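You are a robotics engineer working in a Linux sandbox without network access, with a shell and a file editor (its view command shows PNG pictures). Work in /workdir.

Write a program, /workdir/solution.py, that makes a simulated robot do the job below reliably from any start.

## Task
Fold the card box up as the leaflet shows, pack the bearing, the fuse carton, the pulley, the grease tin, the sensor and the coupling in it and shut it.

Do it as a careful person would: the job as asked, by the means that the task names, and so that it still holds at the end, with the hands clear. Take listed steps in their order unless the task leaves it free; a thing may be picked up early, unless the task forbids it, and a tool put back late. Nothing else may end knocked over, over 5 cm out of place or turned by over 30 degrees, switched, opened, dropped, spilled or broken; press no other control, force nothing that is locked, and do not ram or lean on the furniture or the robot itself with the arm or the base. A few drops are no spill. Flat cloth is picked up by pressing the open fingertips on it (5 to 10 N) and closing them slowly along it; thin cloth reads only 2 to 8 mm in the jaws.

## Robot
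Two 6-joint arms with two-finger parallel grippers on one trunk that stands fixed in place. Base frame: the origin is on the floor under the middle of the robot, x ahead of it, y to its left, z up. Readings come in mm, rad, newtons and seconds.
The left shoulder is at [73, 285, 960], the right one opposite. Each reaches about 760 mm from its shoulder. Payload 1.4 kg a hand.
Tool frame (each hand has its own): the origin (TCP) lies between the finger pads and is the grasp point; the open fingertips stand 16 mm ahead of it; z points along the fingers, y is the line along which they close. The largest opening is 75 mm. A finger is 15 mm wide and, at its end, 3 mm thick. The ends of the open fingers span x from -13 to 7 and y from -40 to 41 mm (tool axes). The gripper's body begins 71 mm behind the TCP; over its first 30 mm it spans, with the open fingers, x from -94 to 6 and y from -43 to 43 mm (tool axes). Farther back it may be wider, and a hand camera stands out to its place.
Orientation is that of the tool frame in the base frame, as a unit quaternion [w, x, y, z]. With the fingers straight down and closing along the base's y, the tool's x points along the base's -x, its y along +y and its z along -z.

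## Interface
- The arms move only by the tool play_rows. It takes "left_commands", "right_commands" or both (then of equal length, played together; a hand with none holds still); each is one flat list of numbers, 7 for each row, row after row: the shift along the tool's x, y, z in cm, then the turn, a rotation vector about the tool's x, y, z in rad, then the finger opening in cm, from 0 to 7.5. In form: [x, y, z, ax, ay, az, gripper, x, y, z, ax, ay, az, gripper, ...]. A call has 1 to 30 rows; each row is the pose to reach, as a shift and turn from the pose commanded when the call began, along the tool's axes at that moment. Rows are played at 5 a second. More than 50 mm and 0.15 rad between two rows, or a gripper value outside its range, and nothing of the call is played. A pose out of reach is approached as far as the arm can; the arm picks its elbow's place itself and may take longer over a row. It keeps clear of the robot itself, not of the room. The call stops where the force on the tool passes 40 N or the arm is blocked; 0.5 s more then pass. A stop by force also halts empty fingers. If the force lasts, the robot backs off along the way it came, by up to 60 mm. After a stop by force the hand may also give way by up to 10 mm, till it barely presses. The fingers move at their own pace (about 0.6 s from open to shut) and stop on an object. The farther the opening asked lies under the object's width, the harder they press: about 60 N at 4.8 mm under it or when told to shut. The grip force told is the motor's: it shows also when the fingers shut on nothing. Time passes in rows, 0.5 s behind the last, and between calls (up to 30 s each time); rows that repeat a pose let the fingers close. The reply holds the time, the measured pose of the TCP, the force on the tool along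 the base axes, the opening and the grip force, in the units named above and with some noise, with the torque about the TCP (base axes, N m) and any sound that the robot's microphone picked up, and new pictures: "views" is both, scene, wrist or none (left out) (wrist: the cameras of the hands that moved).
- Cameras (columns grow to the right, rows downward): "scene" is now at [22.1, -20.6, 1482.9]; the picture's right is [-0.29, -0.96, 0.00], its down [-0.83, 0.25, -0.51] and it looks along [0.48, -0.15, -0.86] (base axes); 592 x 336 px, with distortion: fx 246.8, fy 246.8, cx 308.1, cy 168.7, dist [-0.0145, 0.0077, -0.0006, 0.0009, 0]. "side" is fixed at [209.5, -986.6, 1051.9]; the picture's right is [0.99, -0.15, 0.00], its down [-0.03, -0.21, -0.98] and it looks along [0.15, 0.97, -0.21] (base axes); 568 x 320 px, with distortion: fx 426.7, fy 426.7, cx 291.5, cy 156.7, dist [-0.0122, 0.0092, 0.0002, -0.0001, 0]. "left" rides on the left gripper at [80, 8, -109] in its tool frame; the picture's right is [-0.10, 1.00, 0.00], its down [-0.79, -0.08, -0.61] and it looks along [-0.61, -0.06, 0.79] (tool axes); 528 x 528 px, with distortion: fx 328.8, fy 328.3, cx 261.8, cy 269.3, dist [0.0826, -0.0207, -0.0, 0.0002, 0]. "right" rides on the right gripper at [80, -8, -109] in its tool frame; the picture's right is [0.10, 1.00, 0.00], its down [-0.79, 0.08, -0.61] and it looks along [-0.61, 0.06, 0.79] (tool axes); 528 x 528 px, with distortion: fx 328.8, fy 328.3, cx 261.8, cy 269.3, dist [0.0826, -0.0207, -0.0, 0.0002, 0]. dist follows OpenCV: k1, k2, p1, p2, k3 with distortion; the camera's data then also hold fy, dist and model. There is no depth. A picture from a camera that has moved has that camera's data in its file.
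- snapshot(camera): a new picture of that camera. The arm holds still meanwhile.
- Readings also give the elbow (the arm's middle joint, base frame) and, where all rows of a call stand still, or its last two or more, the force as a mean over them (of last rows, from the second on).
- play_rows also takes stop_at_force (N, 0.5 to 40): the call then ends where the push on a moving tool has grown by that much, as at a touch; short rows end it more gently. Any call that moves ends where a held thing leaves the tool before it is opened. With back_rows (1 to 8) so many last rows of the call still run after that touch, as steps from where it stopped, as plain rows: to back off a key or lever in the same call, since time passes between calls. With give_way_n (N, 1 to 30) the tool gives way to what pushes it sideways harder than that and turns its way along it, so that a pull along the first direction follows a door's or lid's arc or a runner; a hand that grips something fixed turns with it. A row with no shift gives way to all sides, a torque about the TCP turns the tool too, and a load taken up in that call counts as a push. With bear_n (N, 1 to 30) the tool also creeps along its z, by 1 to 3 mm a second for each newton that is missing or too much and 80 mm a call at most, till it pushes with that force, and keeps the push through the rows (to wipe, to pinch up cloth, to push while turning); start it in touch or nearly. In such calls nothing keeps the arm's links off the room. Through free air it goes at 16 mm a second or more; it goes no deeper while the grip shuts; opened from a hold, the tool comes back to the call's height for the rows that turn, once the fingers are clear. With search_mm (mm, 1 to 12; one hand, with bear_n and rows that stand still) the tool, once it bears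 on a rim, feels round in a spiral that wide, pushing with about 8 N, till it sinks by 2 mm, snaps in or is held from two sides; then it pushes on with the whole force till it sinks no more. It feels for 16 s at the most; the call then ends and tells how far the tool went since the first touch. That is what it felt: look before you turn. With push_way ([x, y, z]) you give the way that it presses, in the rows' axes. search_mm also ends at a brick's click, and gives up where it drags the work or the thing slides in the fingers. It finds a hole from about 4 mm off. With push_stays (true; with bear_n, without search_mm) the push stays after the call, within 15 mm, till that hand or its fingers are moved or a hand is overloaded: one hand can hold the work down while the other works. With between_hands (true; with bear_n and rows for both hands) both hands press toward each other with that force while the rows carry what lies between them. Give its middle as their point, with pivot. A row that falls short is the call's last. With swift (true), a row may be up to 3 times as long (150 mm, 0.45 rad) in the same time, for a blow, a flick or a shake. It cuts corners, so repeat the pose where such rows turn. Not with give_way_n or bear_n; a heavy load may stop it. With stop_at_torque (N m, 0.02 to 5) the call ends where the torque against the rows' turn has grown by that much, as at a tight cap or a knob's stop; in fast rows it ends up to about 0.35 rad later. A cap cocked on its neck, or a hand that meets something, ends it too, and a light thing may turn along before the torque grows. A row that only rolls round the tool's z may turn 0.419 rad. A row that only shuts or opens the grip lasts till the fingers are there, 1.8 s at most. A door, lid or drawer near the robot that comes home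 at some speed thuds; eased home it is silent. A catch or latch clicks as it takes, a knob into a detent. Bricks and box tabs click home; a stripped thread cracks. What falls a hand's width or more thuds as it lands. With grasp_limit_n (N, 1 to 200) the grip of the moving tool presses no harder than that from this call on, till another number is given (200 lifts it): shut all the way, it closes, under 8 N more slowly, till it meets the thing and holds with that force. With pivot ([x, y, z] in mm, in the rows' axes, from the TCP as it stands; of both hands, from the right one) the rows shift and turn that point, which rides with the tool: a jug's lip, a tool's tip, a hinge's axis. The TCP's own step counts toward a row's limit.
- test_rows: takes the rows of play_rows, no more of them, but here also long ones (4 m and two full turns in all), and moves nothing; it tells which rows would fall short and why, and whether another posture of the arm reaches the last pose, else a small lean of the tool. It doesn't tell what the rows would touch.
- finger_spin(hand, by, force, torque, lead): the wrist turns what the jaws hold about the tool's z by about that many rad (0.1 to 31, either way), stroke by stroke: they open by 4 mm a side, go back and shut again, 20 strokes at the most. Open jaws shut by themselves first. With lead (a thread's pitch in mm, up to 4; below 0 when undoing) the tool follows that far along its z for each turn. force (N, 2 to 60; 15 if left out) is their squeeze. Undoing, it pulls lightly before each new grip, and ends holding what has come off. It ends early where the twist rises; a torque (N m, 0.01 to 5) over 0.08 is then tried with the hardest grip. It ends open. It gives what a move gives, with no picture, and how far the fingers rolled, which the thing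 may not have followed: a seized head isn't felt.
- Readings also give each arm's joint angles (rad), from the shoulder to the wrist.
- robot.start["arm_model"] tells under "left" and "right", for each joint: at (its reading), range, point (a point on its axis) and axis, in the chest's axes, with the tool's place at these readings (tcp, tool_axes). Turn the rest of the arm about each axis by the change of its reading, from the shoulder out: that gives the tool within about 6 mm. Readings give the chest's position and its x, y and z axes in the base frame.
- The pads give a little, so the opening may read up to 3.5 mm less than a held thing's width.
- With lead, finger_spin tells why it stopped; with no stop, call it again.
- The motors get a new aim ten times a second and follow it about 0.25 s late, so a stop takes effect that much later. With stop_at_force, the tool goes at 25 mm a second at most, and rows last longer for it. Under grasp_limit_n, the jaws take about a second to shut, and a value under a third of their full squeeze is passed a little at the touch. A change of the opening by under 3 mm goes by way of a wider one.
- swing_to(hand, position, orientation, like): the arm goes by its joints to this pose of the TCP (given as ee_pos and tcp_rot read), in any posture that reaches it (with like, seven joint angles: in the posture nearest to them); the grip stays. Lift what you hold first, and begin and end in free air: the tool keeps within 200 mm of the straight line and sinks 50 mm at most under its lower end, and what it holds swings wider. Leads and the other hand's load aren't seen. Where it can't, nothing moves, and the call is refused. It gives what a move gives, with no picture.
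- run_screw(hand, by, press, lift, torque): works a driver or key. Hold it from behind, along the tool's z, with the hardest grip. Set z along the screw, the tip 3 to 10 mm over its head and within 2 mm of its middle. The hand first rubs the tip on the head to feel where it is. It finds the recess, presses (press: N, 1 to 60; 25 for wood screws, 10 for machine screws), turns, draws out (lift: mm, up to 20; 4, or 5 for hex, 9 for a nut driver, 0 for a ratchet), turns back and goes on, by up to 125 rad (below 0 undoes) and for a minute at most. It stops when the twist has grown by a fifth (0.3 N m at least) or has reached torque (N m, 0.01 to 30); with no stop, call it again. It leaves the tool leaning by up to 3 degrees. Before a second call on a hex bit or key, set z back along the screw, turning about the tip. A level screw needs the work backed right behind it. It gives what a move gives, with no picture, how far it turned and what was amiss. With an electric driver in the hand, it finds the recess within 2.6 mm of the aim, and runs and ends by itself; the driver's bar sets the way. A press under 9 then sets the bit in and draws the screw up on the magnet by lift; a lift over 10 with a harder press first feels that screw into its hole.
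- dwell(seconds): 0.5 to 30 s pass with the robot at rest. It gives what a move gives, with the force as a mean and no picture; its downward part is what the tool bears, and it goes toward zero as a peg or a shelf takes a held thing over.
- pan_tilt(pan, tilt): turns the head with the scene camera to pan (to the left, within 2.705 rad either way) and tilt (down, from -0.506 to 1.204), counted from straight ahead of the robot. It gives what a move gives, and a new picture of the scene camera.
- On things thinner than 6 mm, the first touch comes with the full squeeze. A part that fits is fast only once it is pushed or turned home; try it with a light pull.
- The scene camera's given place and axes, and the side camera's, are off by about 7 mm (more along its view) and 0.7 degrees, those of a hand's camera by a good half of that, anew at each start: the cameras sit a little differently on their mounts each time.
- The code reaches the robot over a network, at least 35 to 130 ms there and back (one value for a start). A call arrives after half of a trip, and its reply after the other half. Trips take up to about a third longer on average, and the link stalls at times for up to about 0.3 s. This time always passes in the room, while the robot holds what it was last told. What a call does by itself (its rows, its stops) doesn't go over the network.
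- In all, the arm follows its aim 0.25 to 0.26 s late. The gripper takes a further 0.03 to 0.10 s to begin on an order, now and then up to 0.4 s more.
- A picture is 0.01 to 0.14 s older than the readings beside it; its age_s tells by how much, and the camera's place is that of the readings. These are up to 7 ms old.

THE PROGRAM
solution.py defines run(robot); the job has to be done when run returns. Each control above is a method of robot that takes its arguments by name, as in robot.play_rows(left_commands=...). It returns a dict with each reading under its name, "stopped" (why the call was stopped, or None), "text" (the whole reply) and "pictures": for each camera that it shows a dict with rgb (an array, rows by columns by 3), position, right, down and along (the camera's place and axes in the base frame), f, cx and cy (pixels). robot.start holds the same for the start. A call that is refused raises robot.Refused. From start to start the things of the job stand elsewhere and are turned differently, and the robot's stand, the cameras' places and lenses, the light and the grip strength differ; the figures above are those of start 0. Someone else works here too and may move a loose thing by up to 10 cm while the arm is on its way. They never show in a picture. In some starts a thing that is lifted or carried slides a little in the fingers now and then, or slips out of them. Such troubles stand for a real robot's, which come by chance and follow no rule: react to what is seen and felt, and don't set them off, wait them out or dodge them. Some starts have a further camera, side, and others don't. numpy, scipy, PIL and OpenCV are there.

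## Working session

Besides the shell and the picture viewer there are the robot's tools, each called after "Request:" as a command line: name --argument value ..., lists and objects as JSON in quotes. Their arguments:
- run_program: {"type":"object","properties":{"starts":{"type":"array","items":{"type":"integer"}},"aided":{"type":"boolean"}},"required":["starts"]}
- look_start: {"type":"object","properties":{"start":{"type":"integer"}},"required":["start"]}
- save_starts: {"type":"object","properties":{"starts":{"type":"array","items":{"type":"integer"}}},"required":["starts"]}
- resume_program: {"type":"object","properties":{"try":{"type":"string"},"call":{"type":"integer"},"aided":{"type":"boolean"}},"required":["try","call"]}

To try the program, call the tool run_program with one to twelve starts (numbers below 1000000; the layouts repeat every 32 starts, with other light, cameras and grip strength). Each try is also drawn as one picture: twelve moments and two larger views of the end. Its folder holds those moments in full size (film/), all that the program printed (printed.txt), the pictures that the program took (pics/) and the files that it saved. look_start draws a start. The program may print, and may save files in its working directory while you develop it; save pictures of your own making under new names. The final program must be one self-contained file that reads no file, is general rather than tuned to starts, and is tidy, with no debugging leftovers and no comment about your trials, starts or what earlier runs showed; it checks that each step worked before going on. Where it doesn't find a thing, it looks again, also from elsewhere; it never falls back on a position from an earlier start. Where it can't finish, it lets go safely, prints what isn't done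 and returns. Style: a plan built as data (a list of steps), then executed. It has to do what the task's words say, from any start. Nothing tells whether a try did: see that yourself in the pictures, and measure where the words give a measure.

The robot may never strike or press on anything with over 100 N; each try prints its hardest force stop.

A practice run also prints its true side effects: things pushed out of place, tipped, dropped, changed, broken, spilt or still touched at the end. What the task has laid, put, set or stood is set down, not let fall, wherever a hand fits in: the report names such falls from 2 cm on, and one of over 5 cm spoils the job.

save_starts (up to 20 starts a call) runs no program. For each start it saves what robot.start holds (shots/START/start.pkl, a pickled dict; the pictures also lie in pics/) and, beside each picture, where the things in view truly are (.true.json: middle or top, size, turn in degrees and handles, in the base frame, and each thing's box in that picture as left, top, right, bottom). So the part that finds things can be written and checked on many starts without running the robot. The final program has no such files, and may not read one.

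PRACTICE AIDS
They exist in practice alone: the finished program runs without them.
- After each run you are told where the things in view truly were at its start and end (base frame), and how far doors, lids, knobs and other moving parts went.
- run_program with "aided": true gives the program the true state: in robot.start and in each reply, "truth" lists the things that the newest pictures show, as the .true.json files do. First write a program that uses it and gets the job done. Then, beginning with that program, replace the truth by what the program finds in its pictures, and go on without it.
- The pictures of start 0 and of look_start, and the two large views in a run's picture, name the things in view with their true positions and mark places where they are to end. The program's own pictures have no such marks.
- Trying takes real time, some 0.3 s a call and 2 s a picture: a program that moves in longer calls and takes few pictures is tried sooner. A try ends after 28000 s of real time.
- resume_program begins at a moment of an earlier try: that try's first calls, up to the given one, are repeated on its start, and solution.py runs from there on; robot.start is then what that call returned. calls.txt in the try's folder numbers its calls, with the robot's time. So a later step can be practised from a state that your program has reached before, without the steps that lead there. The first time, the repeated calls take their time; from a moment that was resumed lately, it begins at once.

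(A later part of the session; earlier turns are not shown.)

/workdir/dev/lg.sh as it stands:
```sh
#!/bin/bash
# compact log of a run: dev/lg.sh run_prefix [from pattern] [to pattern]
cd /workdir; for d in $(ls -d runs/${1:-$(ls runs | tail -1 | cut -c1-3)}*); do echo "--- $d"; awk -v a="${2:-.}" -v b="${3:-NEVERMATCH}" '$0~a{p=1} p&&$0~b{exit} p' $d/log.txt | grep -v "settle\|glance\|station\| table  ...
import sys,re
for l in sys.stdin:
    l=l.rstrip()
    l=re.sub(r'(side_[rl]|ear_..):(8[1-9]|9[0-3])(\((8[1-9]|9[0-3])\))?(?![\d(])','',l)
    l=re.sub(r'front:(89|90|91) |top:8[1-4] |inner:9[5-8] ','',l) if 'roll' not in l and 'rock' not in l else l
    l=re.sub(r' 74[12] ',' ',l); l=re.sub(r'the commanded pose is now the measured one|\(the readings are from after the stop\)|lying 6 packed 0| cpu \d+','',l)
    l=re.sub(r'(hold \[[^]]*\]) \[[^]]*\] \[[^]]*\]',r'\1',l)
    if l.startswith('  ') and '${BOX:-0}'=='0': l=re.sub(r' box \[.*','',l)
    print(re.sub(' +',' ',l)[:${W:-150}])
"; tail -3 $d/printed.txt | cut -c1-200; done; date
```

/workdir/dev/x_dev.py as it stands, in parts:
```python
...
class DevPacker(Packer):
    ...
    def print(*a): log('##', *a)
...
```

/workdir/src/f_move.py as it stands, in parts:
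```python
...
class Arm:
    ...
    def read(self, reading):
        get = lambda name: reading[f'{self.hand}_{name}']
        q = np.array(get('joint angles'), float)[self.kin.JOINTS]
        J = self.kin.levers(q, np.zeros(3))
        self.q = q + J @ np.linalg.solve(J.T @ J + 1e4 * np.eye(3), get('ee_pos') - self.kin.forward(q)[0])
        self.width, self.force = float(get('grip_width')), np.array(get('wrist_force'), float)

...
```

Request:
run_program --starts '[81,82,85,33,34,35,38,40,42,46,51,55]' --aided true

```text
start 81: the program ran to its end; ended at 1717 s after 680 calls; force stops 1, the hardest at 40 N; side effects: sp tray was pushed out of place; sp tray is still touched; sp tray was dropped, not set down; picture: runs/077_start81/film.png
truly, at the start (base frame, mm): card box middle [461.0, 240.0, 741.0], turned -78.0 degrees; bearing middle [683.0, -47.0, 752.0], turned 119.0 degrees; card box inside top [463.0, 241.0, 743.0], turned -78.0 degrees; fuse carton middle [647.0, 36.0, 753.0], turned 110.0 degrees; pulley middle [610.0, -79.0, 754.0], turned 114.0 degrees; grease tin middle [574.0, 3.0, 753.0], turned 126.0 degrees; sensor middle [535.0, -108.0, 753.0], turned 117.0 degrees; coupling middle [501.0, -29.0, 755.0], turned 114.0 degrees; card box wall top middle [335.0, 214.0, 741.0], turned to -0.0 degrees (shut 90.0, open 0.0); card box front wall middle [362.0, 220.0, 741.0], turned to -0.0 degrees (shut 90.0, open 0.0); card box inner wall middle [308.0, 209.0, 741.0], turned to 0.0 degrees (shut 90.0, open 0.0); card box left front ear middle [337.0, 333.0, 741.0], turned to -0.0 degrees (shut 90.0, open 0.0); card box right front ear middle [385.0, 106.0, 741.0], turned to -0.0 degrees (shut 90.0, open 0.0); card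 box left side middle [438.0, 354.0, 741.0], turned to 0.0 degrees (shut 90.0, open 0.0); card box right side middle [485.0, 127.0, 741.0], turned to 0.0 degrees (shut 90.0, open 0.0); card box back wall middle [561.0, 261.0, 741.0], turned to -0.0 degrees (shut 90.0, open 0.0)
truly, at the end (base frame, mm): card box middle [400.0, 158.0, 741.0], turned -38.0 degrees; bearing middle [382.0, 215.0, 751.0], turned 178.0 degrees; card box inside top [401.0, 159.0, 743.0], turned -38.0 degrees; fuse carton middle [349.0, 165.0, 752.0], turned 152.0 degrees; pulley middle [424.0, 191.0, 753.0], turned 112.0 degrees; grease tin middle [454.0, 155.0, 752.0], turned 130.0 degrees; sensor middle [427.0, 110.0, 752.0], turned -38.0 degrees; coupling middle [387.0, 144.0, 754.0], turned 150.0 degrees; spares tray middle [301.0, -429.0, 818.0], turned 127.0 degrees; card box left lid wing middle [430.0, 337.0, 835.0], turned to 94.6 degrees (shut 90.0, open 0.0); card box lid flap middle [533.0, 330.0, 884.0], turned to 67.3 degrees (shut 90.0, open 0.0); card box left back ear middle [395.0, 257.0, 766.0], turned to 85.9 degrees (shut 90.0, open 0.0); card box left side middle [327.0, 214.0, 766.0], turned to 89.8 degrees (shut 90.0, open 0.0); card box lid middle [503.0, 292.0, 819.0], turned to -0.4 degrees (shut 90.0, open 0.0)
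truly, parts that move: card box wall top turns from 90 (shut) to 0 (open) degrees: -0 at the start, -0 to 104.7 on the way, 87 at the end; card box front wall turns from 90 (shut) to 0 (open) degrees: -0 at the start, -0 to 90.6 on the way, 89.4 at the end; card box inner wall turns from 90 (shut) to 0 (open) degrees: 0 at the start, 0 to 110.5 on the way, 92.2 at the end; card box left front ear turns from 90 (shut) to 0 (open) degrees: -0 at the start, -30 to 142.4 on the way, 89.6 at the end; card box right front ear turns from 90 (shut) to 0 (open) degrees: -0 at the start, -22.4 to 140.8 on the way, 89.6 at the end; card box left side turns from 90 (shut) to 0 (open) degrees: 0 at the start, 0 to 147.3 on the way, 89.8 at the end; card box right side turns from 90 (shut) to 0 (open) degrees: 0 at the start, 0 to 144.2 on the way, 91.5 at the end; card box back wall turns from 90 (shut) to 0 (open) degrees: -0 at the start, -1.4 to 41.8 on the way, 40.5 at the end
FAILED could not put the tray back 680 1716.5

start 82: the program ran to its end; ended at 1807 s after 750 calls; force stops 0; side effects: none; picture: runs/077_start82/film.png
truly, at the start (base frame, mm): card box middle [415.0, 20.0, 741.0], turned 25.0 degrees; bearing middle [347.0, -285.0, 752.0], turned -119.0 degrees; card box inside top [414.0, 21.0, 743.0], turned 25.0 degrees; fuse carton middle [298.0, -360.0, 753.0], turned -128.0 degrees; pulley middle [414.0, -330.0, 754.0], turned -124.0 degrees; grease tin middle [364.0, -405.0, 753.0], turned -112.0 degrees; sensor middle [479.0, -377.0, 753.0], turned -121.0 degrees; coupling middle [431.0, -449.0, 755.0], turned -124.0 degrees; card box left side middle [309.0, -29.0, 741.0], turned to 0.0 degrees (shut 90.0, open 0.0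); spares tray middle [389.0, -367.0, 746.0], turned -124.0 degrees; card box left front ear middle [353.0, -122.0, 741.0], turned to -0.0 degrees (shut 90.0, open 0.0); card box left back ear middle [267.0, 62.0, 741.0], turned to 0.0 degrees (shut 90.0, open 0.0); card box front wall middle [458.0, -72.0, 741.0], turned to -0.0 degrees (shut 90.0, open 0.0); card box back wall middle [372.0, 112.0, 741.0], turned to -0.0 degrees (shut 90.0, open 0.0); card box wall top middle [470.0, -97.0, 741.0], turned to -0.0 degrees (shut 90.0, open 0.0); card box left lid wing middle [234.0, 156.0, 741.0], turned to 0.0 degrees (shut 90.0, open 0.0)
truly, at the end (base frame, mm): card box middle [412.0, -39.0, 741.0], turned 10.0 degrees; bearing middle [352.0, -7.0, 751.0], turned 135.0 degrees; card box inside top [411.0, -37.0, 743.0], turned 10.0 degrees; fuse carton middle [361.0, -62.0, 752.0], turned -173.0 degrees; pulley middle [403.0, 9.0, 753.0], turned -79.0 degrees; grease tin middle [449.0, 5.0, 752.0], turned -21.0 degrees; sensor middle [457.0, -53.0, 752.0], turned -170.0 degrees; coupling middle [409.0, -64.0, 758.0], turned -80.0 degrees; card box leaflet middle [514.0, 505.0, 873.0], turned -105.0 degrees; spares tray middle [389.0, -367.0, 746.0], turned -124.0 degrees; card box lid flap middle [372.0, 198.0, 854.0], turned to 68.1 degrees (shut 90.0, open 0.0); card box left lid wing middle [298.0, 121.0, 814.0], turned to 94.5 degrees (shut 90.0, open 0.0)
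truly, parts that move: card box left side turns from 90 (shut) to 0 (open) degrees: 0 at the start, 0 to 154 on the way, 89.8 at the end; card box left front ear turns from 90 (shut) to 0 (open) degrees: -0 at the start, -56.5 to 141.8 on the way, 89.6 at the end; card box left back ear turns from 90 (shut) to 0 (open) degrees: 0 at the start, -56.5 to 142.4 on the way, 84.3 at the end; card box front wall turns from 90 (shut) to 0 (open) degrees: -0 at the start, -0 to 90.6 on the way, 89.5 at the end; card box back wall turns from 90 (shut) to 0 (open) degrees: -0 at the start, -1.5 to 40.9 on the way, 19.4 at the end; card box wall top turns from 90 (shut) to 0 (open) degrees: -0 at the start, -0 to 97.7 on the way, 83.2 at the end; card box left lid wing turns from 90 (shut) to 0 (open) degrees: 0 at the start, 0 to 159 on the way, 94.5 at the end; card box inner wall turns from 90 (shut) to 0 (open) degrees: -0 at the start, -0 to 111.1 on the way, 95.9 at the end
FAILED could not pack the coupling 750 1807.3

start 85: the program ran to its end; ended at 1843 s after 724 calls; force stops 0; side effects: none; picture: runs/077_start85/film.png
truly, at the start (base frame, mm): card box middle [318.0, 272.0, 741.0], turned 41.0 degrees; bearing middle [444.0, -272.0, 752.0], turned 45.0 degrees; card box inside top [317.0, 273.0, 743.0], turned 41.0 degrees; fuse carton middle [512.0, -214.0, 753.0], turned 36.0 degrees; pulley middle [392.0, -211.0, 754.0], turned 40.0 degrees; grease tin middle [460.0, -153.0, 753.0], turned 52.0 degrees; sensor middle [343.0, -147.0, 753.0], turned 43.0 degrees; coupling middle [408.0, -92.0, 755.0], turned 40.0 degrees; spares tray middle [426.0, -182.0, 746.0], turned 40.0 degrees; card box left front ear middle [297.0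, 119.0, 741.0], turned to -0.0 degrees (shut 90.0, open 0.0); card box left side middle [230.0, 196.0, 741.0], turned to 0.0 degrees (shut 90.0, open 0.0); card box wall top middle [403.0, 174.0, 741.0], turned to -0.0 degrees (shut 90.0, open 0.0); card box inner wall middle [421.0, 154.0, 741.0], turned to -0.0 degrees (shut 90.0, open 0.0); card box front wall middle [384.0, 195.0, 741.0], turned to -0.0 degrees (shut 90.0, open 0.0); card box left back ear middle [164.0, 272.0, 741.0], turned to 0.0 degrees (shut 90.0, open 0.0); card box back wall middle [252.0, 348.0, 741.0], turned to -0.0 degrees (shut 90.0, open 0.0)
truly, at the end (base frame, mm): card box middle [395.0, 115.0, 741.0], turned 16.0 degrees; bearing middle [342.0, 132.0, 751.0], turned -20.0 degrees; card box inside top [395.0, 117.0, 743.0], turned 16.0 degrees; fuse carton middle [353.0, 83.0, 752.0], turned 16.0 degrees; pulley middle [381.0, 153.0, 753.0], turned 179.0 degrees; grease tin middle [438.0, 163.0, 752.0], turned 5.0 degrees; sensor middle [443.0, 100.0, 752.0], turned -164.0 degrees; coupling middle [399.0, 94.0, 754.0], turned -41.0 degrees; card box left back ear middle [313.0, 168.0, 766.0], turned to 89.4 degrees (shut 90.0, open 0.0); card box back wall middle [374.0, 190.0, 766.0], turned to 87.6 degrees (shut 90.0, open 0.0)
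truly, parts that move: card box left front ear turns from 90 (shut) to 0 (open) degrees: -0 at the start, -26.3 to 141.5 on the way, 89.6 at the end; card box left side turns from 90 (shut) to 0 (open) degrees: 0 at the start, 0 to 145.6 on the way, 89.8 at the end; card box wall top turns from 90 (shut) to 0 (open) degrees: -0 at the start, -0 to 98.3 on the way, 81.9 at the end; card box inner wall turns from 90 (shut) to 0 (open) degrees: -0 at the start, -0.5 to 106.3 on the way, 97.2 at the end; card box front wall turns from 90 (shut) to 0 (open) degrees: -0 at the start, -0 to 90.6 on the way, 89.5 at the end; card box left back ear turns from 90 (shut) to 0 (open) degrees: 0 at the start, -26.2 to 143.1 on the way, 89.4 at the end; card box back wall turns from 90 (shut) to 0 (open) degrees: -0 at the start, -1.4 to 87.6 on the way, 87.6 at the end; card box lid flap turns from 90 (shut) to 0 (open) degrees: 0 at the start, -18.2 to 114.1 on the way, 84.7 at the end
solution.py:676: RuntimeWarning: invalid value encountered in cast
  cv2.fillPoly(mask, [np.int32(16 * pic.pixels((points - eye) @ R))], 1, shift=4)
DONE 724 1843.0

start 33: the program ran to its end; ended at 1789 s after 750 calls; force stops 0; side effects: none; picture: runs/077_start33/film.png
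truly, at the start (base frame, mm): card box middle [307.0, 73.0, 741.0], turned -76.0 degrees; bearing middle [477.0, -325.0, 752.0], turned 88.0 degrees; card box inside top [309.0, 73.0, 743.0], turned -76.0 degrees; fuse carton middle [488.0, -236.0, 753.0], turned 79.0 degrees; pulley middle [398.0, -316.0, 754.0], turned 83.0 degrees; grease tin middle [408.0, -226.0, 753.0], turned 95.0 degrees; sensor middle [318.0, -302.0, 753.0], turned 86.0 degrees; coupling middle [329.0, -217.0, 755.0], turned 83.0 degrees; card box right front ear middle [236.0, -65.0, 741.0], turned to -0.0 degrees (shut 90.0, open 0.0); card box front wall middle [209.0, 48.0, 741.0], turned to -0.0 degrees (shut 90.0, open 0.0); card box right side middle [336.0, -40.0, 741.0], turned to 0.0 degrees (shut 90.0, open 0.0); card box wall top middle [182.0, 41.0, 741.0], turned to -0.0 degrees (shut 90.0, open 0.0); card box inner wall middle [155.0, 34.0, 741.0], turned to -0.0 degrees (shut 90.0, open 0.0); card box right back ear middle [433.0, -15.0, 741.0], turned to 0.0 degrees (shut 90.0, open 0.0); card box back wall middle [405.0, 98.0, 741.0], turned to -0.0 degrees (shut 90.0, open 0.0); card box left front ear middle [179.0, 160.0, 741.0], turned to -0.0 degrees (shut 90.0, open 0.0)
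truly, at the end (base frame, mm): card box middle [377.0, 84.0, 741.0], turned -37.0 degrees; bearing middle [355.0, 143.0, 751.0], turned 123.0 degrees; card box inside top [378.0, 85.0, 743.0], turned -37.0 degrees; fuse carton middle [320.0, 101.0, 752.0], turned -36.0 degrees; pulley middle [402.0, 122.0, 753.0], turned 61.0 degrees; grease tin middle [436.0, 79.0, 752.0], turned 164.0 degrees; sensor middle [399.0, 35.0, 752.0], turned -37.0 degrees; coupling middle [361.0, 74.0, 754.0], turned 155.0 degrees; spares tray middle [403.0, -271.0, 746.0], turned 83.0 degrees
truly, parts that move: card box right front ear turns from 90 (shut) to 0 (open) degrees: -0 at the start, -15.7 to 137.7 on the way, 89.6 at the end; card box front wall turns from 90 (shut) to 0 (open) degrees: -0 at the start, -0 to 90.6 on the way, 89.4 at the end; card box right side turns from 90 (shut) to 0 (open) degrees: 0 at the start, 0 to 141.9 on the way, 91.4 at the end; card box wall top turns from 90 (shut) to 0 (open) degrees: -0 at the start, -0 to 102.1 on the way, 86.5 at the end; card box inner wall turns from 90 (shut) to 0 (open) degrees: -0 at the start, -0 to 108.9 on the way, 92.6 at the end; card box right back ear turns from 90 (shut) to 0 (open) degrees: 0 at the start, -15.6 to 147.4 on the way, 89.5 at the end; card box back wall turns from 90 (shut) to 0 (open) degrees: -0 at the start, -1.4 to 87.6 on the way, 87.6 at the end; card box left front ear turns from 90 (shut) to 0 (open) degrees: -0 at the start, -69.2 to 143.8 on the way, 89.6 at the end
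DONE 750 1789.1

start 34: the program ran to its end; ended at 1738 s after 681 calls; force stops 0; side effects: none; picture: runs/077_start34/film.png
truly, at the start (base frame, mm): card box middle [349.0, 152.0, 741.0], turned -64.0 degrees; bearing middle [319.0, -141.0, 752.0], turned -87.0 degrees; card box inside top [350.0, 152.0, 743.0], turned -64.0 degrees; fuse carton middle [317.0, -231.0, 753.0], turned -96.0 degrees; pulley middle [399.0, -143.0, 754.0], turned -92.0 degrees; grease tin middle [396.0, -233.0, 753.0], turned -80.0 degrees; sensor middle [479.0, -150.0, 753.0], turned -89.0 degrees; coupling middle [476.0, -236.0, 755.0], turned -92.0 degrees; card box front wall middle [258.0, 107.0, 741.0], turned to -0.0 degrees (shut 90.0, open 0.0); spares tray middle [398.0, -188.0, 746.0], turned -92.0 degrees; card box wall top middle [233.0, 95.0, 741.0], turned to -0.0 degrees (shut 90.0, open 0.0); card box right side middle [400.0, 47.0, 741.0], turned to 0.0 degrees (shut 90.0, open 0.0); card box right front ear middle [308.0, 2.0, 741.0], turned to -0.0 degrees (shut 90.0, open 0.0); card box inner wall middle [208.0, 83.0, 741.0], turned to -0.0 degrees (shut 90.0, open 0.0); card box back wall middle [440.0, 196.0, 741.0], turned to -0.0 degrees (shut 90.0, open 0.0); card box left side middle [297.0, 256.0, 741.0], turned to 0.0 degrees (shut 90.0, open 0.0)
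truly, at the end (base frame, mm): card box middle [423.0, 84.0, 741.0], turned 16.0 degrees; bearing middle [361.0, 109.0, 751.0], turned 49.0 degrees; card box inside top [423.0, 86.0, 743.0], turned 16.0 degrees; fuse carton middle [383.0, 49.0, 752.0], turned -164.0 degrees; pulley middle [411.0, 127.0, 753.0], turned -126.0 degrees; grease tin middle [463.0, 129.0, 752.0], turned 19.0 degrees; sensor middle [468.0, 73.0, 752.0], turned -165.0 degrees; coupling middle [425.0, 66.0, 754.0], turned -86.0 degrees; card box leaflet middle [589.0, 599.0, 873.0], turned -106.0 degrees
truly, parts that move: card box front wall turns from 90 (shut) to 0 (open) degrees: -0 at the start, -0 to 90.6 on the way, 89.5 at the end; card box wall top turns from 90 (shut) to 0 (open) degrees: -0 at the start, -0 to 98 on the way, 80.7 at the end; card box right side turns from 90 (shut) to 0 (open) degrees: 0 at the start, 0 to 142.4 on the way, 91.4 at the end; card box right front ear turns from 90 (shut) to 0 (open) degrees: -0 at the start, -17.2 to 137.3 on the way, 89.6 at the end; card box inner wall turns from 90 (shut) to 0 (open) degrees: -0 at the start, -0 to 110.7 on the way, 98.4 at the end; card box back wall turns from 90 (shut) to 0 (open) degrees: -0 at the start, -1.5 to 87.6 on the way, 87.6 at the end; card box left side turns from 90 (shut) to 0 (open) degrees: 0 at the start, 0 to 152.9 on the way, 89.6 at the end; card box left back ear turns from 90 (shut) to 0 (open) degrees: 0 at the start, -52.6 to 142.2 on the way, 89.4 at the end
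DONE 681 1738.1

start 35: the program ran to its end; ended at 1828 s after 744 calls; force stops 0; side effects: none; picture: runs/077_start35/film.png
truly, at the start (base frame, mm): card box middle [377.0, 257.0, 741.0], turned -95.0 degrees; bearing middle [588.0, -80.0, 752.0], turned -178.0 degrees; card box inside top [379.0, 257.0, 743.0], turned -95.0 degrees; fuse carton middle [498.0, -75.0, 753.0], turned 173.0 degrees; pulley middle [584.0, -160.0, 754.0], turned 177.0 degrees; grease tin middle [494.0, -154.0, 753.0], turned -171.0 degrees; sensor middle [575.0, -240.0, 753.0], turned 180.0 degrees; coupling middle [489.0, -234.0, 755.0], turned 177.0 degrees; card box right side middle [368.0, 141.0, 741.0], turned to 0.0 degrees (shut 90.0, open 0.0); card box right front ear middle [266.0, 149.0, 741.0], turned to -0.0 degrees (shut 90.0, open 0.0); card box right back ear middle [468.0, 133.0, 741.0], turned to 0.0 degrees (shut 90.0, open 0.0); card box front wall middle [276.0, 265.0, 741.0], turned to -0.0 degrees (shut 90.0, open 0.0); card box back wall middle [478.0, 249.0, 741.0], turned to -0.0 degrees (shut 90.0, open 0.0); card box wall top middle [248.0, 267.0, 741.0], turned to -0.0 degrees (shut 90.0, open 0.0); card box inner wall middle [221.0, 269.0, 741.0], turned to -0.0 degrees (shut 90.0, open 0.0); card box left side middle [386.0, 373.0, 741.0], turned to 0.0 degrees (shut 90.0, open 0.0)
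truly, at the end (base frame, mm): card box middle [371.0, 94.0, 741.0], turned -32.0 degrees; bearing middle [353.0, 147.0, 751.0], turned 147.0 degrees; card box inside top [372.0, 96.0, 743.0], turned -32.0 degrees; fuse carton middle [318.0, 97.0, 752.0], turned 149.0 degrees; pulley middle [398.0, 132.0, 753.0], turned -180.0 degrees; grease tin middle [437.0, 97.0, 752.0], turned -118.0 degrees; sensor middle [393.0, 48.0, 752.0], turned 148.0 degrees; coupling middle [359.0, 83.0, 754.0], turned 45.0 degrees; card box left back ear middle [355.0, 191.0, 766.0], turned to 89.4 degrees (shut 90.0, open 0.0)
truly, parts that move: card box right side turns from 90 (shut) to 0 (open) degrees: 0 at the start, 0 to 143.9 on the way, 91.4 at the end; card box right front ear turns from 90 (shut) to 0 (open) degrees: -0 at the start, -21.7 to 137.8 on the way, 89.6 at the end; card box right back ear turns from 90 (shut) to 0 (open) degrees: 0 at the start, -21.7 to 143.1 on the way, 89.5 at the end; card box front wall turns from 90 (shut) to 0 (open) degrees: -0 at the start, -0 to 90.6 on the way, 89.5 at the end; card box back wall turns from 90 (shut) to 0 (open) degrees: -0 at the start, -1.5 to 87.6 on the way, 87.6 at the end; card box wall top turns from 90 (shut) to 0 (open) degrees: -0 at the start, -0 to 97.3 on the way, 81.8 at the end; card box inner wall turns from 90 (shut) to 0 (open) degrees: -0 at the start, -0.2 to 110.7 on the way, 97.2 at the end; card box left side turns from 90 (shut) to 0 (open) degrees: 0 at the start, 0 to 145 on the way, 89.7 at the end
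DONE 744 1828.3

start 38: the program ran to its end; ended at 1800 s after 717 calls; force stops 0; side effects: none; picture: runs/077_start38/film.png
truly, at the start (base frame, mm): card box middle [456.0, 82.0, 741.0], turned -58.0 degrees; bearing middle [458.0, -177.0, 752.0], turned -125.0 degrees; card box inside top [457.0, 83.0, 743.0], turned -58.0 degrees; fuse carton middle [400.0, -246.0, 753.0], turned -134.0 degrees; pulley middle [519.0, -229.0, 754.0], turned -130.0 degrees; grease tin middle [461.0, -297.0, 753.0], turned -118.0 degrees; sensor middle [578.0, -284.0, 753.0], turned -127.0 degrees; coupling middle [522.0, -349.0, 755.0], turned -130.0 degrees; card box inner wall middle [323.0, 0.0, 741.0], turned to 0.0 degrees (shut 90.0, open 0.0); card box wall top middle [346.0, 14.0, 741.0], turned to -0.0 degrees (shut 90.0, open 0.0); card box left front ear middle [308.0, 127.0, 741.0], turned to -0.0 degrees (shut 90.0, open 0.0); card box front wall middle [370.0, 29.0, 741.0], turned to -0.0 degrees (shut 90.0, open 0.0); card box left side middle [395.0, 181.0, 741.0], turned to 0.0 degrees (shut 90.0, open 0.0); card box right front ear middle [429.0, -71.0, 741.0], turned to -0.0 degrees (shut 90.0, open 0.0); card box right side middle [517.0, -17.0, 741.0], turned to 0.0 degrees (shut 90.0, open 0.0); spares tray middle [490.0, -263.0, 746.0], turned -130.0 degrees
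truly, at the end (base frame, mm): card box middle [395.0, 36.0, 741.0], turned 14.0 degrees; bearing middle [330.0, 63.0, 751.0], turned -85.0 degrees; card box inside top [395.0, 38.0, 743.0], turned 14.0 degrees; fuse carton middle [348.0, 8.0, 752.0], turned -166.0 degrees; pulley middle [376.0, 76.0, 753.0], turned -85.0 degrees; grease tin middle [430.0, 79.0, 752.0], turned -103.0 degrees; sensor middle [439.0, 26.0, 752.0], turned -167.0 degrees; coupling middle [401.0, 25.0, 758.0], turned -76.0 degrees
truly, parts that move: card box inner wall turns from 90 (shut) to 0 (open) degrees: 0 at the start, -0.9 to 110.4 on the way, 95.5 at the end; card box wall top turns from 90 (shut) to 0 (open) degrees: -0 at the start, -0 to 98.5 on the way, 83.6 at the end; card box left front ear turns from 90 (shut) to 0 (open) degrees: -0 at the start, -54.2 to 141.8 on the way, 89.6 at the end; card box front wall turns from 90 (shut) to 0 (open) degrees: -0 at the start, -0 to 90.6 on the way, 89.5 at the end; card box left side turns from 90 (shut) to 0 (open) degrees: 0 at the start, 0 to 153.5 on the way, 89.9 at the end; card box right front ear turns from 90 (shut) to 0 (open) degrees: -0 at the start, -19 to 139.4 on the way, 89.6 at the end; card box right side turns from 90 (shut) to 0 (open) degrees: 0 at the start, 0 to 142.9 on the way, 91.4 at the end; card box left lid wing turns from 90 (shut) to 0 (open) degrees: 0 at the start, 0 to 158.6 on the way, 93 at the end
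DONE 717 1800.0

start 40: the program ran to its end; ended at 304 s after 94 calls; force stops 0; side effects: none; picture: runs/077_start40/film.png
truly, at the start (base frame, mm): card box middle [371.0, 305.0, 741.0], turned -108.0 degrees; bearing middle [525.0, -62.0, 752.0], turned -144.0 degrees; card box inside top [373.0, 304.0, 743.0], turned -108.0 degrees; fuse carton middle [447.0, -109.0, 753.0], turned -153.0 degrees; pulley middle [566.0, -131.0, 754.0], turned -149.0 degrees; grease tin middle [488.0, -177.0, 753.0], turned -137.0 degrees; sensor middle [603.0, -202.0, 753.0], turned -146.0 degrees; coupling middle [529.0, -246.0, 755.0], turned -149.0 degrees; card box right side middle [335.0, 195.0, 741.0], turned to 0.0 degrees (shut 90.0, open 0.0); card box right back ear middle [431.0, 163.0, 741.0], turned to 0.0 degrees (shut 90.0, open 0.0); card box right front ear middle [238.0, 227.0, 741.0], turned to -0.0 degrees (shut 90.0, open 0.0); card box back wall middle [468.0, 273.0, 741.0], turned to -0.0 degrees (shut 90.0, open 0.0); card box right lid wing middle [528.0, 142.0, 741.0], turned to 0.0 degrees (shut 90.0, open 0.0); card box front wall middle [275.0, 337.0, 741.0], turned to -0.0 degrees (shut 90.0, open 0.0); card box wall top middle [249.0, 346.0, 741.0], turned to -0.0 degrees (shut 90.0, open 0.0); card box lid middle [559.0, 243.0, 741.0], turned to 0.0 degrees (shut 90.0, open 0.0)
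truly, at the end (base frame, mm): card box middle [371.0, 305.0, 741.0], turned -108.0 degrees; bearing middle [525.0, -62.0, 752.0], turned -144.0 degrees; card box inside top [373.0, 304.0, 743.0], turned -108.0 degrees; fuse carton middle [447.0, -109.0, 753.0], turned -153.0 degrees; pulley middle [566.0, -131.0, 754.0], turned -149.0 degrees; grease tin middle [488.0, -177.0, 753.0], turned -137.0 degrees; sensor middle [603.0, -202.0, 753.0], turned -146.0 degrees; coupling middle [529.0, -246.0, 755.0], turned -149.0 degrees; card box left front ear middle [311.0, 447.0, 741.0], turned to -0.0 degrees (shut 90.0, open 0.0); card box inner wall middle [223.0, 354.0, 741.0], turned to -0.0 degrees (shut 90.0, open 0.0); card box wall top middle [249.0, 346.0, 741.0], turned to -0.0 degrees (shut 90.0, open 0.0); card box front wall middle [275.0, 337.0, 741.0], turned to -0.0 degrees (shut 90.0, open 0.0); card box left side middle [408.0, 415.0, 741.0], turned to 0.0 degrees (shut 90.0, open 0.0); card box right front ear middle [238.0, 227.0, 741.0], turned to -0.0 degrees (shut 90.0, open 0.0); card box left back ear middle [503.0, 383.0, 741.0], turned to 0.0 degrees (shut 90.0, open 0.0); card box right side middle [335.0, 195.0, 741.0], turned to 0.0 degrees (shut 90.0, open 0.0)
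truly, parts that move: card box right side turns from 90 (shut) to 0 (open) degrees: 0 at the start, 0 to 0 on the way, 0 at the end; card box right back ear turns from 90 (shut) to 0 (open) degrees: 0 at the start, 0 to 0 on the way, 0 at the end; card box right front ear turns from 90 (shut) to 0 (open) degrees: -0 at the start, -0 to -0 on the way, -0 at the end; card box back wall turns from 90 (shut) to 0 (open) degrees: -0 at the start, -0 to -0 on the way, -0 at the end; card box right lid wing turns from 90 (shut) to 0 (open) degrees: 0 at the start, 0 to 0 on the way, 0 at the end; card box front wall turns from 90 (shut) to 0 (open) degrees: -0 at the start, -0 to -0 on the way, -0 at the end; card box wall top turns from 90 (shut) to 0 (open) degrees: -0 at the start, -0 to -0 on the way, -0 at the end; card box lid turns from 90 (shut) to 0 (open) degrees: 0 at the start, 0 to 0 on the way, 0 at the end
FAILED could not lift the right side 94 304.3

start 42: the program ran to its end; ended at 290 s after 94 calls; force stops 0; side effects: none; picture: runs/077_start42/film.png
truly, at the start (base frame, mm): card box middle [406.0, 299.0, 741.0], turned -120.0 degrees; bearing middle [436.0, -247.0, 752.0], turned 10.0 degrees; card box inside top [407.0, 299.0, 743.0], turned -120.0 degrees; fuse carton middle [526.0, -239.0, 753.0], turned 1.0 degrees; pulley middle [430.0, -167.0, 754.0], turned 5.0 degrees; grease tin middle [520.0, -160.0, 753.0], turned 17.0 degrees; sensor middle [427.0, -87.0, 753.0], turned 8.0 degrees; coupling middle [513.0, -80.0, 755.0], turned 5.0 degrees; card box right side middle [347.0, 199.0, 741.0], turned to 0.0 degrees (shut 90.0, open 0.0); card box right back ear middle [434.0, 148.0, 741.0], turned to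 0.0 degrees (shut 90.0, open 0.0); card box right front ear middle [258.0, 251.0, 741.0], turned to -0.0 degrees (shut 90.0, open 0.0); card box right lid wing middle [525.0, 107.0, 741.0], turned to 0.0 degrees (shut 90.0, open 0.0); card box back wall middle [493.0, 248.0, 741.0], turned to -0.0 degrees (shut 90.0, open 0.0); card box front wall middle [318.0, 351.0, 741.0], turned to -0.0 degrees (shut 90.0, open 0.0); card box wall top middle [294.0, 365.0, 741.0], turned to -0.0 degrees (shut 90.0, open 0.0); card box lid middle [576.0, 199.0, 741.0], turned to 0.0 degrees (shut 90.0, open 0.0)
truly, at the end (base frame, mm): card box middle [406.0, 299.0, 741.0], turned -120.0 degrees; bearing middle [436.0, -247.0, 752.0], turned 10.0 degrees; card box inside top [407.0, 299.0, 743.0], turned -120.0 degrees; fuse carton middle [526.0, -239.0, 753.0], turned 1.0 degrees; pulley middle [430.0, -167.0, 754.0], turned 5.0 degrees; grease tin middle [520.0, -160.0, 753.0], turned 17.0 degrees; sensor middle [427.0, -87.0, 753.0], turned 8.0 degrees; coupling middle [513.0, -80.0, 755.0], turned 5.0 degrees; card box inner wall middle [271.0, 379.0, 741.0], turned to -0.0 degrees (shut 90.0, open 0.0); card box wall top middle [294.0, 365.0, 741.0], turned to -0.0 degrees (shut 90.0, open 0.0); card box left front ear middle [376.0, 451.0, 741.0], turned to -0.0 degrees (shut 90.0, open 0.0); card box front wall middle [318.0, 351.0, 741.0], turned to -0.0 degrees (shut 90.0, open 0.0); card box right front ear middle [258.0, 251.0, 741.0], turned to -0.0 degrees (shut 90.0, open 0.0); card box left side middle [464.0, 400.0, 741.0], turned to 0.0 degrees (shut 90.0, open 0.0); card box right side middle [347.0, 199.0, 741.0], turned to 0.0 degrees (shut 90.0, open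 0.0)
truly, parts that move: card box right side turns from 90 (shut) to 0 (open) degrees: 0 at the start, 0 to 0 on the way, 0 at the end; card box right back ear turns from 90 (shut) to 0 (open) degrees: 0 at the start, 0 to 0 on the way, 0 at the end; card box right front ear turns from 90 (shut) to 0 (open) degrees: -0 at the start, -0 to -0 on the way, -0 at the end; card box right lid wing turns from 90 (shut) to 0 (open) degrees: 0 at the start, 0 to 0 on the way, 0 at the end; card box back wall turns from 90 (shut) to 0 (open) degrees: -0 at the start, -0 to -0 on the way, -0 at the end; card box front wall turns from 90 (shut) to 0 (open) degrees: -0 at the start, -0 to -0 on the way, -0 at the end; card box wall top turns from 90 (shut) to 0 (open) degrees: -0 at the start, -0 to -0 on the way, -0 at the end; card box lid turns from 90 (shut) to 0 (open) degrees: 0 at the start, 0 to 0 on the way, 0 at the end
FAILED could not lift the right side 94 289.8

start 46: the program ran to its end; ended at 1600 s after 626 calls; force stops 2, the hardest at 40 N; side effects: none; picture: runs/077_start46/film.png
truly, at the start (base frame, mm): card box middle [403.0, 52.0, 741.0], turned -73.0 degrees; bearing middle [664.0, -321.0, 752.0], turned 60.0 degrees; card box inside top [405.0, 53.0, 743.0], turned -73.0 degrees; fuse carton middle [715.0, -247.0, 753.0], turned 51.0 degrees; pulley middle [598.0, -275.0, 754.0], turned 55.0 degrees; grease tin middle [649.0, -201.0, 753.0], turned 67.0 degrees; sensor middle [534.0, -226.0, 753.0], turned 58.0 degrees; coupling middle [583.0, -156.0, 755.0], turned 55.0 degrees; card box wall top middle [280.0, 14.0, 741.0], turned to -0.0 degrees (shut 90.0, open 0.0); card box inner wall middle [254.0,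 6.0, 741.0], turned to -0.0 degrees (shut 90.0, open 0.0); card box front wall middle [307.0, 22.0, 741.0], turned to -0.0 degrees (shut 90.0, open 0.0); card box left front ear middle [271.0, 133.0, 741.0], turned to -0.0 degrees (shut 90.0, open 0.0); card box right front ear middle [340.0, -89.0, 741.0], turned to -0.0 degrees (shut 90.0, open 0.0); card box left side middle [369.0, 163.0, 741.0], turned to 0.0 degrees (shut 90.0, open 0.0); card box right side middle [438.0, -59.0, 741.0], turned to 0.0 degrees (shut 90.0, open 0.0); card box back wall middle [500.0, 83.0, 741.0], turned to -0.0 degrees (shut 90.0, open 0.0)
truly, at the end (base frame, mm): card box middle [471.0, 100.0, 741.0], turned -101.0 degrees; bearing middle [664.0, -321.0, 752.0], turned 60.0 degrees; card box inside top [473.0, 100.0, 743.0], turned -101.0 degrees; fuse carton middle [715.0, -247.0, 753.0], turned 51.0 degrees; pulley middle [598.0, -275.0, 754.0], turned 55.0 degrees; grease tin middle [649.0, -201.0, 753.0], turned 67.0 degrees; sensor middle [534.0, -226.0, 753.0], turned 58.0 degrees; coupling middle [583.0, -156.0, 755.0], turned 55.0 degrees
truly, parts that move: card box wall top turns from 90 (shut) to 0 (open) degrees: -0 at the start, -4.3 to 95 on the way, 24.8 at the end; card box inner wall turns from 90 (shut) to 0 (open) degrees: -0 at the start, -0 to 126 on the way, 71.5 at the end; card box front wall turns from 90 (shut) to 0 (open) degrees: -0 at the start, -0.2 to 90.6 on the way, 52.1 at the end; card box left front ear turns from 90 (shut) to 0 (open) degrees: -0 at the start, -58.9 to 132 on the way, 87.7 at the end; card box right front ear turns from 90 (shut) to 0 (open) degrees: -0 at the start, -19.6 to 139.6 on the way, 83.5 at the end; card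 box left side turns from 90 (shut) to 0 (open) degrees: 0 at the start, 0 to 154.9 on the way, 90.4 at the end; card box right side turns from 90 (shut) to 0 (open) degrees: 0 at the start, 0 to 143.2 on the way, 85 at the end; card box back wall turns from 90 (shut) to 0 (open) degrees: -0 at the start, -1.5 to 15.2 on the way, 0.2 at the end
FAILED could not roll the front wall over the ears 626 1600.0

start 51: the program ran to its end; ended at 1363 s after 523 calls; force stops 1, the hardest at 40 N; side effects: sp tray was pushed out of place; spares lid is still touched; spares left dust is still touched; picture: runs/077_start51/film.png
truly, at the start (base frame, mm): card box middle [334.0, 281.0, 741.0], turned -94.0 degrees; bearing middle [505.0, -122.0, 752.0], turned 118.0 degrees; card box inside top [336.0, 280.0, 743.0], turned -94.0 degrees; fuse carton middle [469.0, -39.0, 753.0], turned 109.0 degrees; pulley middle [431.0, -154.0, 754.0], turned 113.0 degrees; grease tin middle [396.0, -71.0, 753.0], turned 125.0 degrees; sensor middle [356.0, -182.0, 753.0], turned 116.0 degrees; coupling middle [322.0, -102.0, 755.0], turned 113.0 degrees; card box right side middle [325.0, 165.0, 741.0], turned to 0.0 degrees (shut 90.0, open 0.0); spares tray middle [413.0, -112.0, 746.0], turned 113.0 degrees; card box right front ear middle [223.0, 173.0, 741.0], turned to -0.0 degrees (shut 90.0, open 0.0); card box right back ear middle [426.0, 157.0, 741.0], turned to 0.0 degrees (shut 90.0, open 0.0); card box front wall middle [233.0, 289.0, 741.0], turned to -0.0 degrees (shut 90.0, open 0.0); card box wall top middle [206.0, 291.0, 741.0], turned to -0.0 degrees (shut 90.0, open 0.0); card box back wall middle [435.0, 273.0, 741.0], turned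 to -0.0 degrees (shut 90.0, open 0.0); card box inner wall middle [178.0, 293.0, 741.0], turned to 0.0 degrees (shut 90.0, open 0.0)
truly, at the end (base frame, mm): card box middle [302.0, -535.0, 783.0], turned 124.0 degrees; bearing middle [507.0, -194.0, 752.0], turned 118.0 degrees; card box inside top [301.0, -534.0, 785.0], turned 124.0 degrees; fuse carton middle [472.0, -111.0, 753.0], turned 109.0 degrees; pulley middle [433.0, -225.0, 754.0], turned 113.0 degrees; grease tin middle [398.0, -142.0, 753.0], turned 125.0 degrees; sensor middle [357.0, -252.0, 753.0], turned 116.0 degrees; coupling middle [324.0, -173.0, 755.0], turned 112.0 degrees; card box left lid wing middle [244.0, -551.0, 999.0], turned to 0.6 degrees (shut 90.0, open 0.0); card box lid middle [195.0, -481.0, 937.0], turned to 17.8 degrees (shut 90.0, open 0.0); card box lid flap middle [160.0, -442.0, 1012.0], turned to 0.3 degrees (shut 90.0, open 0.0); card box left back ear middle [298.0, -547.0, 885.0], turned to 84.5 degrees (shut 90.0, open 0.0); card box back wall middle [238.0, -516.0, 859.0], turned to 2.4 degrees (shut 90.0, open 0.0); card box right lid wing middle [169.0, -410.0, 892.0], turned to 93.6 degrees (shut 90.0, open 0.0); card box right back ear middle [239.0, -461.0, 811.0], turned to 87.3 degrees (shut 90.0, open 0.0); card box left side middle [359.0, -580.0, 843.0], turned to 89.9 degrees (shut 90.0, open 0.0)
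truly, parts that move: card box right side turns from 90 (shut) to 0 (open) degrees: 0 at the start, 0 to 145 on the way, 91.4 at the end; card box right front ear turns from 90 (shut) to 0 (open) degrees: -0 at the start, -24.6 to 140.6 on the way, 89.6 at the end; card box right back ear turns from 90 (shut) to 0 (open) degrees: 0 at the start, -24.6 to 147.5 on the way, 87.3 at the end; card box front wall turns from 90 (shut) to 0 (open) degrees: -0 at the start, -0 to 91.4 on the way, 89.4 at the end; card box wall top turns from 90 (shut) to 0 (open) degrees: -0 at the start, -0.7 to 98.3 on the way, 84.2 at the end; card box back wall turns from 90 (shut) to 0 (open) degrees: -0 at the start, -1.3 to 42.8 on the way, 2.4 at the end; card box inner wall turns from 90 (shut) to 0 (open) degrees: 0 at the start, 0 to 109.8 on the way, 95 at the end; card box left front ear turns from 90 (shut) to 0 (open) degrees: -0 at the start, -17.1 to 137.1 on the way, 89.6 at the end
FAILED the box is not to be seen on the table 523 1363.3

start 55: the program ran to its end; ended at 1605 s after 651 calls; force stops 0; side effects: none; picture: runs/077_start55/film.png
truly, at the start (base frame, mm): card box middle [336.0, -28.0, 741.0], turned -91.0 degrees; bearing middle [388.0, -423.0, 752.0], turned 11.0 degrees; card box inside top [337.0, -28.0, 743.0], turned -91.0 degrees; fuse carton middle [478.0, -414.0, 753.0], turned 2.0 degrees; pulley middle [380.0, -343.0, 754.0], turned 6.0 degrees; grease tin middle [470.0, -334.0, 753.0], turned 18.0 degrees; sensor middle [377.0, -263.0, 753.0], turned 9.0 degrees; coupling middle [462.0, -255.0, 755.0], turned 6.0 degrees; card box front wall middle [234.0, -27.0, 741.0], turned to -0.0 degrees (shut 90.0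, open 0.0); card box wall top middle [206.0, -26.0, 741.0], turned to -0.0 degrees (shut 90.0, open 0.0); card box left front ear middle [235.0, 89.0, 741.0], turned to -0.0 degrees (shut 90.0, open 0.0); card box left side middle [338.0, 88.0, 741.0], turned to 0.0 degrees (shut 90.0, open 0.0); card box inner wall middle [179.0, -26.0, 741.0], turned to 0.0 degrees (shut 90.0, open 0.0); card box right front ear middle [231.0, -143.0, 741.0], turned to -0.0 degrees (shut 90.0, open 0.0); card box right side middle [334.0, -144.0, 741.0], turned to 0.0 degrees (shut 90.0, open 0.0); card box back wall middle [437.0, -30.0, 741.0], turned to -0.0 degrees (shut 90.0, open 0.0)
truly, at the end (base frame, mm): card box middle [401.0, 23.0, 741.0], turned 12.0 degrees; bearing middle [336.0, 54.0, 751.0], turned -81.0 degrees; card box inside top [401.0, 25.0, 743.0], turned 12.0 degrees; fuse carton middle [353.0, -5.0, 752.0], turned 13.0 degrees; pulley middle [387.0, 71.0, 753.0], turned -112.0 degrees; grease tin middle [442.0, 67.0, 752.0], turned 29.0 degrees; sensor middle [454.0, 15.0, 752.0], turned 13.0 degrees; coupling middle [406.0, 9.0, 754.0], turned 97.0 degrees; card box leaflet middle [507.0, 529.0, 873.0], turned -90.0 degrees; spares tray middle [425.0, -339.0, 746.0], turned 6.0 degrees
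truly, parts that move: card box front wall turns from 90 (shut) to 0 (open) degrees: -0 at the start, -0 to 90.6 on the way, 89.5 at the end; card box wall top turns from 90 (shut) to 0 (open) degrees: -0 at the start, -0 to 97.5 on the way, 82 at the end; card box left front ear turns from 90 (shut) to 0 (open) degrees: -0 at the start, -32.8 to 143 on the way, 89.6 at the end; card box left side turns from 90 (shut) to 0 (open) degrees: 0 at the start, 0 to 147.9 on the way, 89.9 at the end; card box inner wall turns from 90 (shut) to 0 (open) degrees: 0 at the start, 0 to 110.9 on the way, 97.1 at the end; card box right front ear turns from 90 (shut) to 0 (open) degrees: -0 at the start, -49.8 to 142.6 on the way, 89.6 at the end; card box right side turns from 90 (shut) to 0 (open) degrees: 0 at the start, 0 to 152.4 on the way, 91.5 at the end; card box back wall turns from 90 (shut) to 0 (open) degrees: -0 at the start, -1.4 to 87.6 on the way, 87.6 at the end
DONE 651 1604.8
```

```bash
cd /workdir; for s in 40 42; do grep "calib\|station\|##" runs/077_start$s/log.txt | head -3 | cut -c1-520; done; W=150 dev/lg.sh 077_start81 "== put the tray" | head -24; W=150 dev/lg.sh 077_start51 "== bend the right wing" | head -50
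```

```text
calibrated 43 73.6 {'bearing': '[522 -60 744]', 'fuse carton': '[445 -105 744]', 'pulley': '[562 -128 744]', 'grease tin': '[485 -175 744]', 'sensor': '[605 -198 744]', 'coupling': '[528 -245 744]'} Sighting(score=1.1884979009628296, foot=array([ 525. , -151.2,  740. ]), yaw=np.float64(32.0)) Sighting(score=np.float64(0.8476904293919296), foot=array([675., 660., 740.]), yaw=np.float64(-85.0))
  station [377 307 -109]inf [377 247 -109]inf [422 247 -109]inf [377 292 -109]inf [422 292 -109]inf [452 217 -109]inf [452 262 -109]inf [347 247 -109]inf [347 292 -109]inf [482 217 -109]inf [422 202 -109]inf [482 262 -109]inf 23 13.6s
## lift the right side: there is no place for the box where the arms can do it
calibrated 43 70.4 {'bearing': '[442 -232 744]', 'fuse carton': '[535 -228 744]', 'pulley': '[438 -152 744]', 'grease tin': '[525 -148 744]', 'sensor': '[432 -75 744]', 'coupling': '[522 -68 744]'} Sighting(score=0.9787881970405579, foot=array([ 482.5, -150. ,  740. ]), yaw=np.float64(6.0)) Sighting(score=np.float64(0.8206396203355064), foot=array([705., 690., 740.]), yaw=np.float64(-101.25))
  station [409 312 -120]inf [379 267 -120]inf [424 267 -120]inf [379 312 -120]inf [424 312 -120]inf [454 267 -120]inf [454 312 -120]inf [349 252 -120]inf [349 297 -120]inf [484 237 -120]inf [484 282 -120]inf [514 222 -120]inf 21 14.5s
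## lift the right side: there is no place for the box where the arms can do it
--- runs/077_start81
== put the tray back
> 637 left p [0 -74 86] z [0 3 -100] x [-100 0 0]
 642 pinched at [-6 -75 30] err [-6 -2 -1] felt [1 0 1] w 8.9 top:87 inner:94 
 643 slid at [-40 -7 31] err [-7 -2 -2] felt [1 0 2] w 8.9 top:87 inner:93 
## put the tray back: the box had to be slid to a better place
SURVEY 646 t 1652 [403 160 -38] [2.9 2. 0.1] top:106 inner:83 back:38 wing_r:95 wing_l:86(95) tuck:68(67) lying 0 packed 6
== put the tray back
 lag left [-4 -2 1] 4 0.03 [-22 -7 2 11 -23 -4] [-1 -1 0] 0
 lag right [2 4 -12] 12 0.01 [8 39 -11 -25 -5 0] [-1 -1 -1] 11
 !! 650 ['stopped in row 9 (right hand): the force on the tool passed its limit at 40 N ; ']
## put the tray back: stopped in row 9 (right hand): the force on the tool passed its limit at 40 N ; 
SURVEY 652 t 1663 [403 160 -38] [ 2.9 1.9 -0. ] top:106 inner:83 back:38 wing_r:95 wing_l:86(95) tuck:68(67) lying 0 packed 6
== put the tray back
 656 rim right at [259 -326 1] err [-4 -1 -3] z [0 0 -100] w 0.0
SURVEY 659 t 1676 [403 160 -38] [ 2.9 1.9 -0.1] front:92 top:107 inner:83 back:38 wing_r:95 wing_l:85(95) tuck:68(67) lying 0 packed 6
== put the tray back
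 663 rim right at [260 -326 1] err [-3 0 -3] z [0 0 -100] w 0.0
SURVEY 666 t 1690 [403 160 -38] [ 2.8 1.9 -0.1] front:93 top:107 inner:83 back:37 wing_r:95 wing_l:85(95) tuck:68(67) lying 0 packed 6
== put the tray back
 670 rim right at [261 -326 1] err [-2 -1 -3] z [0 0 -100] w 0.0
SURVEY 673 t 1703 [403 160 -38] [ 2.7 1.8 -0.1] front:94 top:107 inner:83 back:37 wing_r:95 wing_l:85(95) tuck:69(67) lying 0 packed 6
== put the tray back
 677 rim right at [264 -324 2] err [0 1 -2] z [0 0 -100] w 0.0
--- runs/077_start51
== bend the right wing
> 451 left p [92 0 86] z [0 0 -100] x [0 -100 0]
 456 pinched at [93 7 34] err [2 7 3] felt [0 -1 -3] w 2.2 back:42 wing_r:14
 457 slid at [44 23 37] err [-3 6 5] felt [0 0 -3] w 2.2 back:42 wing_r:14
## bend the right wing: the box had to be slid to a better place
SURVEY 466 t 1220 [497 144 163] [ 2.6 0.7 -0.8] ear_fr:97(90) top:101 inner:87 back:39(42) wing_r:15(14) 
== bend the right wing
> 466 right p [118 232 147] z [-32 -62 -71] x [-88 47 -1] hold [0 0 4] -16
 479 pinched at [120 189 113] err [3 0 0] felt [0 1 1] w 2.2 hold [2 2 -1] wing_r:20 back:42
 480 wringing at [90 173 130] err [2 -2 2] felt [0 1 2] w 2.2 hold [2 2 -1] wing_r:88 back:43
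 482 wrung at [55 188 114] err [-4 -1 2] felt [0 1 1] w 2.2 hold [2 2 -1] wing_r:158 tuck:-11 
SURVEY 493 t 1286 [498 143 163] [ 3.5 -0.3 -0.7] ear_fr:102(90) ear_fl:79 top:100(84) inner:87 back:41(42) wing_r:95(94) 
== bend the left wing
> 493 right p [-119 235 145] z [20 -68 -71] x [92 38 -11] hold [0 0 4] -16
 lag left [-31 6 -52] 61 0.11 [8 98 49 -35 -2 18] [0 0 0] 9
 lag right [14 3 7] 16 0.24 [37 97 -319 144 158 -100] [-6 1 0] 9
 !! 502 ['stopped in row 9 (right hand): the force on the tool passed its limit at 40 N ; ']
## bend the left wing: stopped in row 9 (right hand): the force on the tool passed its limit at 40 N ; 
## looking: the box is not to be seen on the table
## looking: the box is not to be seen on the table
FAILED the box is not to be seen on the table
FAILED the box is not to be seen on the table 523 1363.3
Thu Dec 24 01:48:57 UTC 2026
```

```bash
cd /workdir && for s in 81 82 85 33 34 35 38 46 51 55; do echo "$s: $(grep '^##' runs/077_start$s/log.txt | grep -v 'slid to a better' | sed 's/^## //; s/the //g' | cut -c1-70 | uniq -c | tr -s ' ' | tr '\n' ';') | repeats: $(python3 - runs/077_start$s/log.txt <<'EOF'
import sys,collections
L=open(sys.argv[1]).read().split('== ')[1:]
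c=collections.Counter(b.split('\n')[0] for b in L if '##' not in b)
print({k.replace('the ',''):v for k,v in c.items() if v>1})
EOF
)"; done
```

```text
81:  1 put tray back: stopped in row 9 (right hand): force on tool passed its; | repeats: {'put tray back': 4}
82:  9 pack coupling: coupling is not where it should be; 1 pack coupling: coupling is not to be found; 5 pack coupling: coupling is not where it should be; | repeats: {'pack coupling': 2, 'see all parts in box': 2}
85:  | repeats: {}
33:  | repeats: {'fold front left ear in': 2}
34:  1 pack grease tin: stopped in row 5 (right hand): held thing left tool; ; | repeats: {'lift right side': 2}
35:  | repeats: {'raise right side': 2}
38:  | repeats: {}
46:  2 roll front wall over ears: flap does not go down; 1 roll front wall over ears: stopped in row 2 (left hand): force on tool; 1 roll front wall over ears: stopped in row 2 (right hand): force on too; | repeats: {'lift right side': 2, 'lift left side': 3, 'roll front wall over ears': 2}
51:  1 bend left wing: stopped in row 9 (right hand): force on tool passed it; 2 looking: box is not to be seen on table; | repeats: {'raise front wall': 2}
55:  | repeats: {'lift right side': 2}
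```

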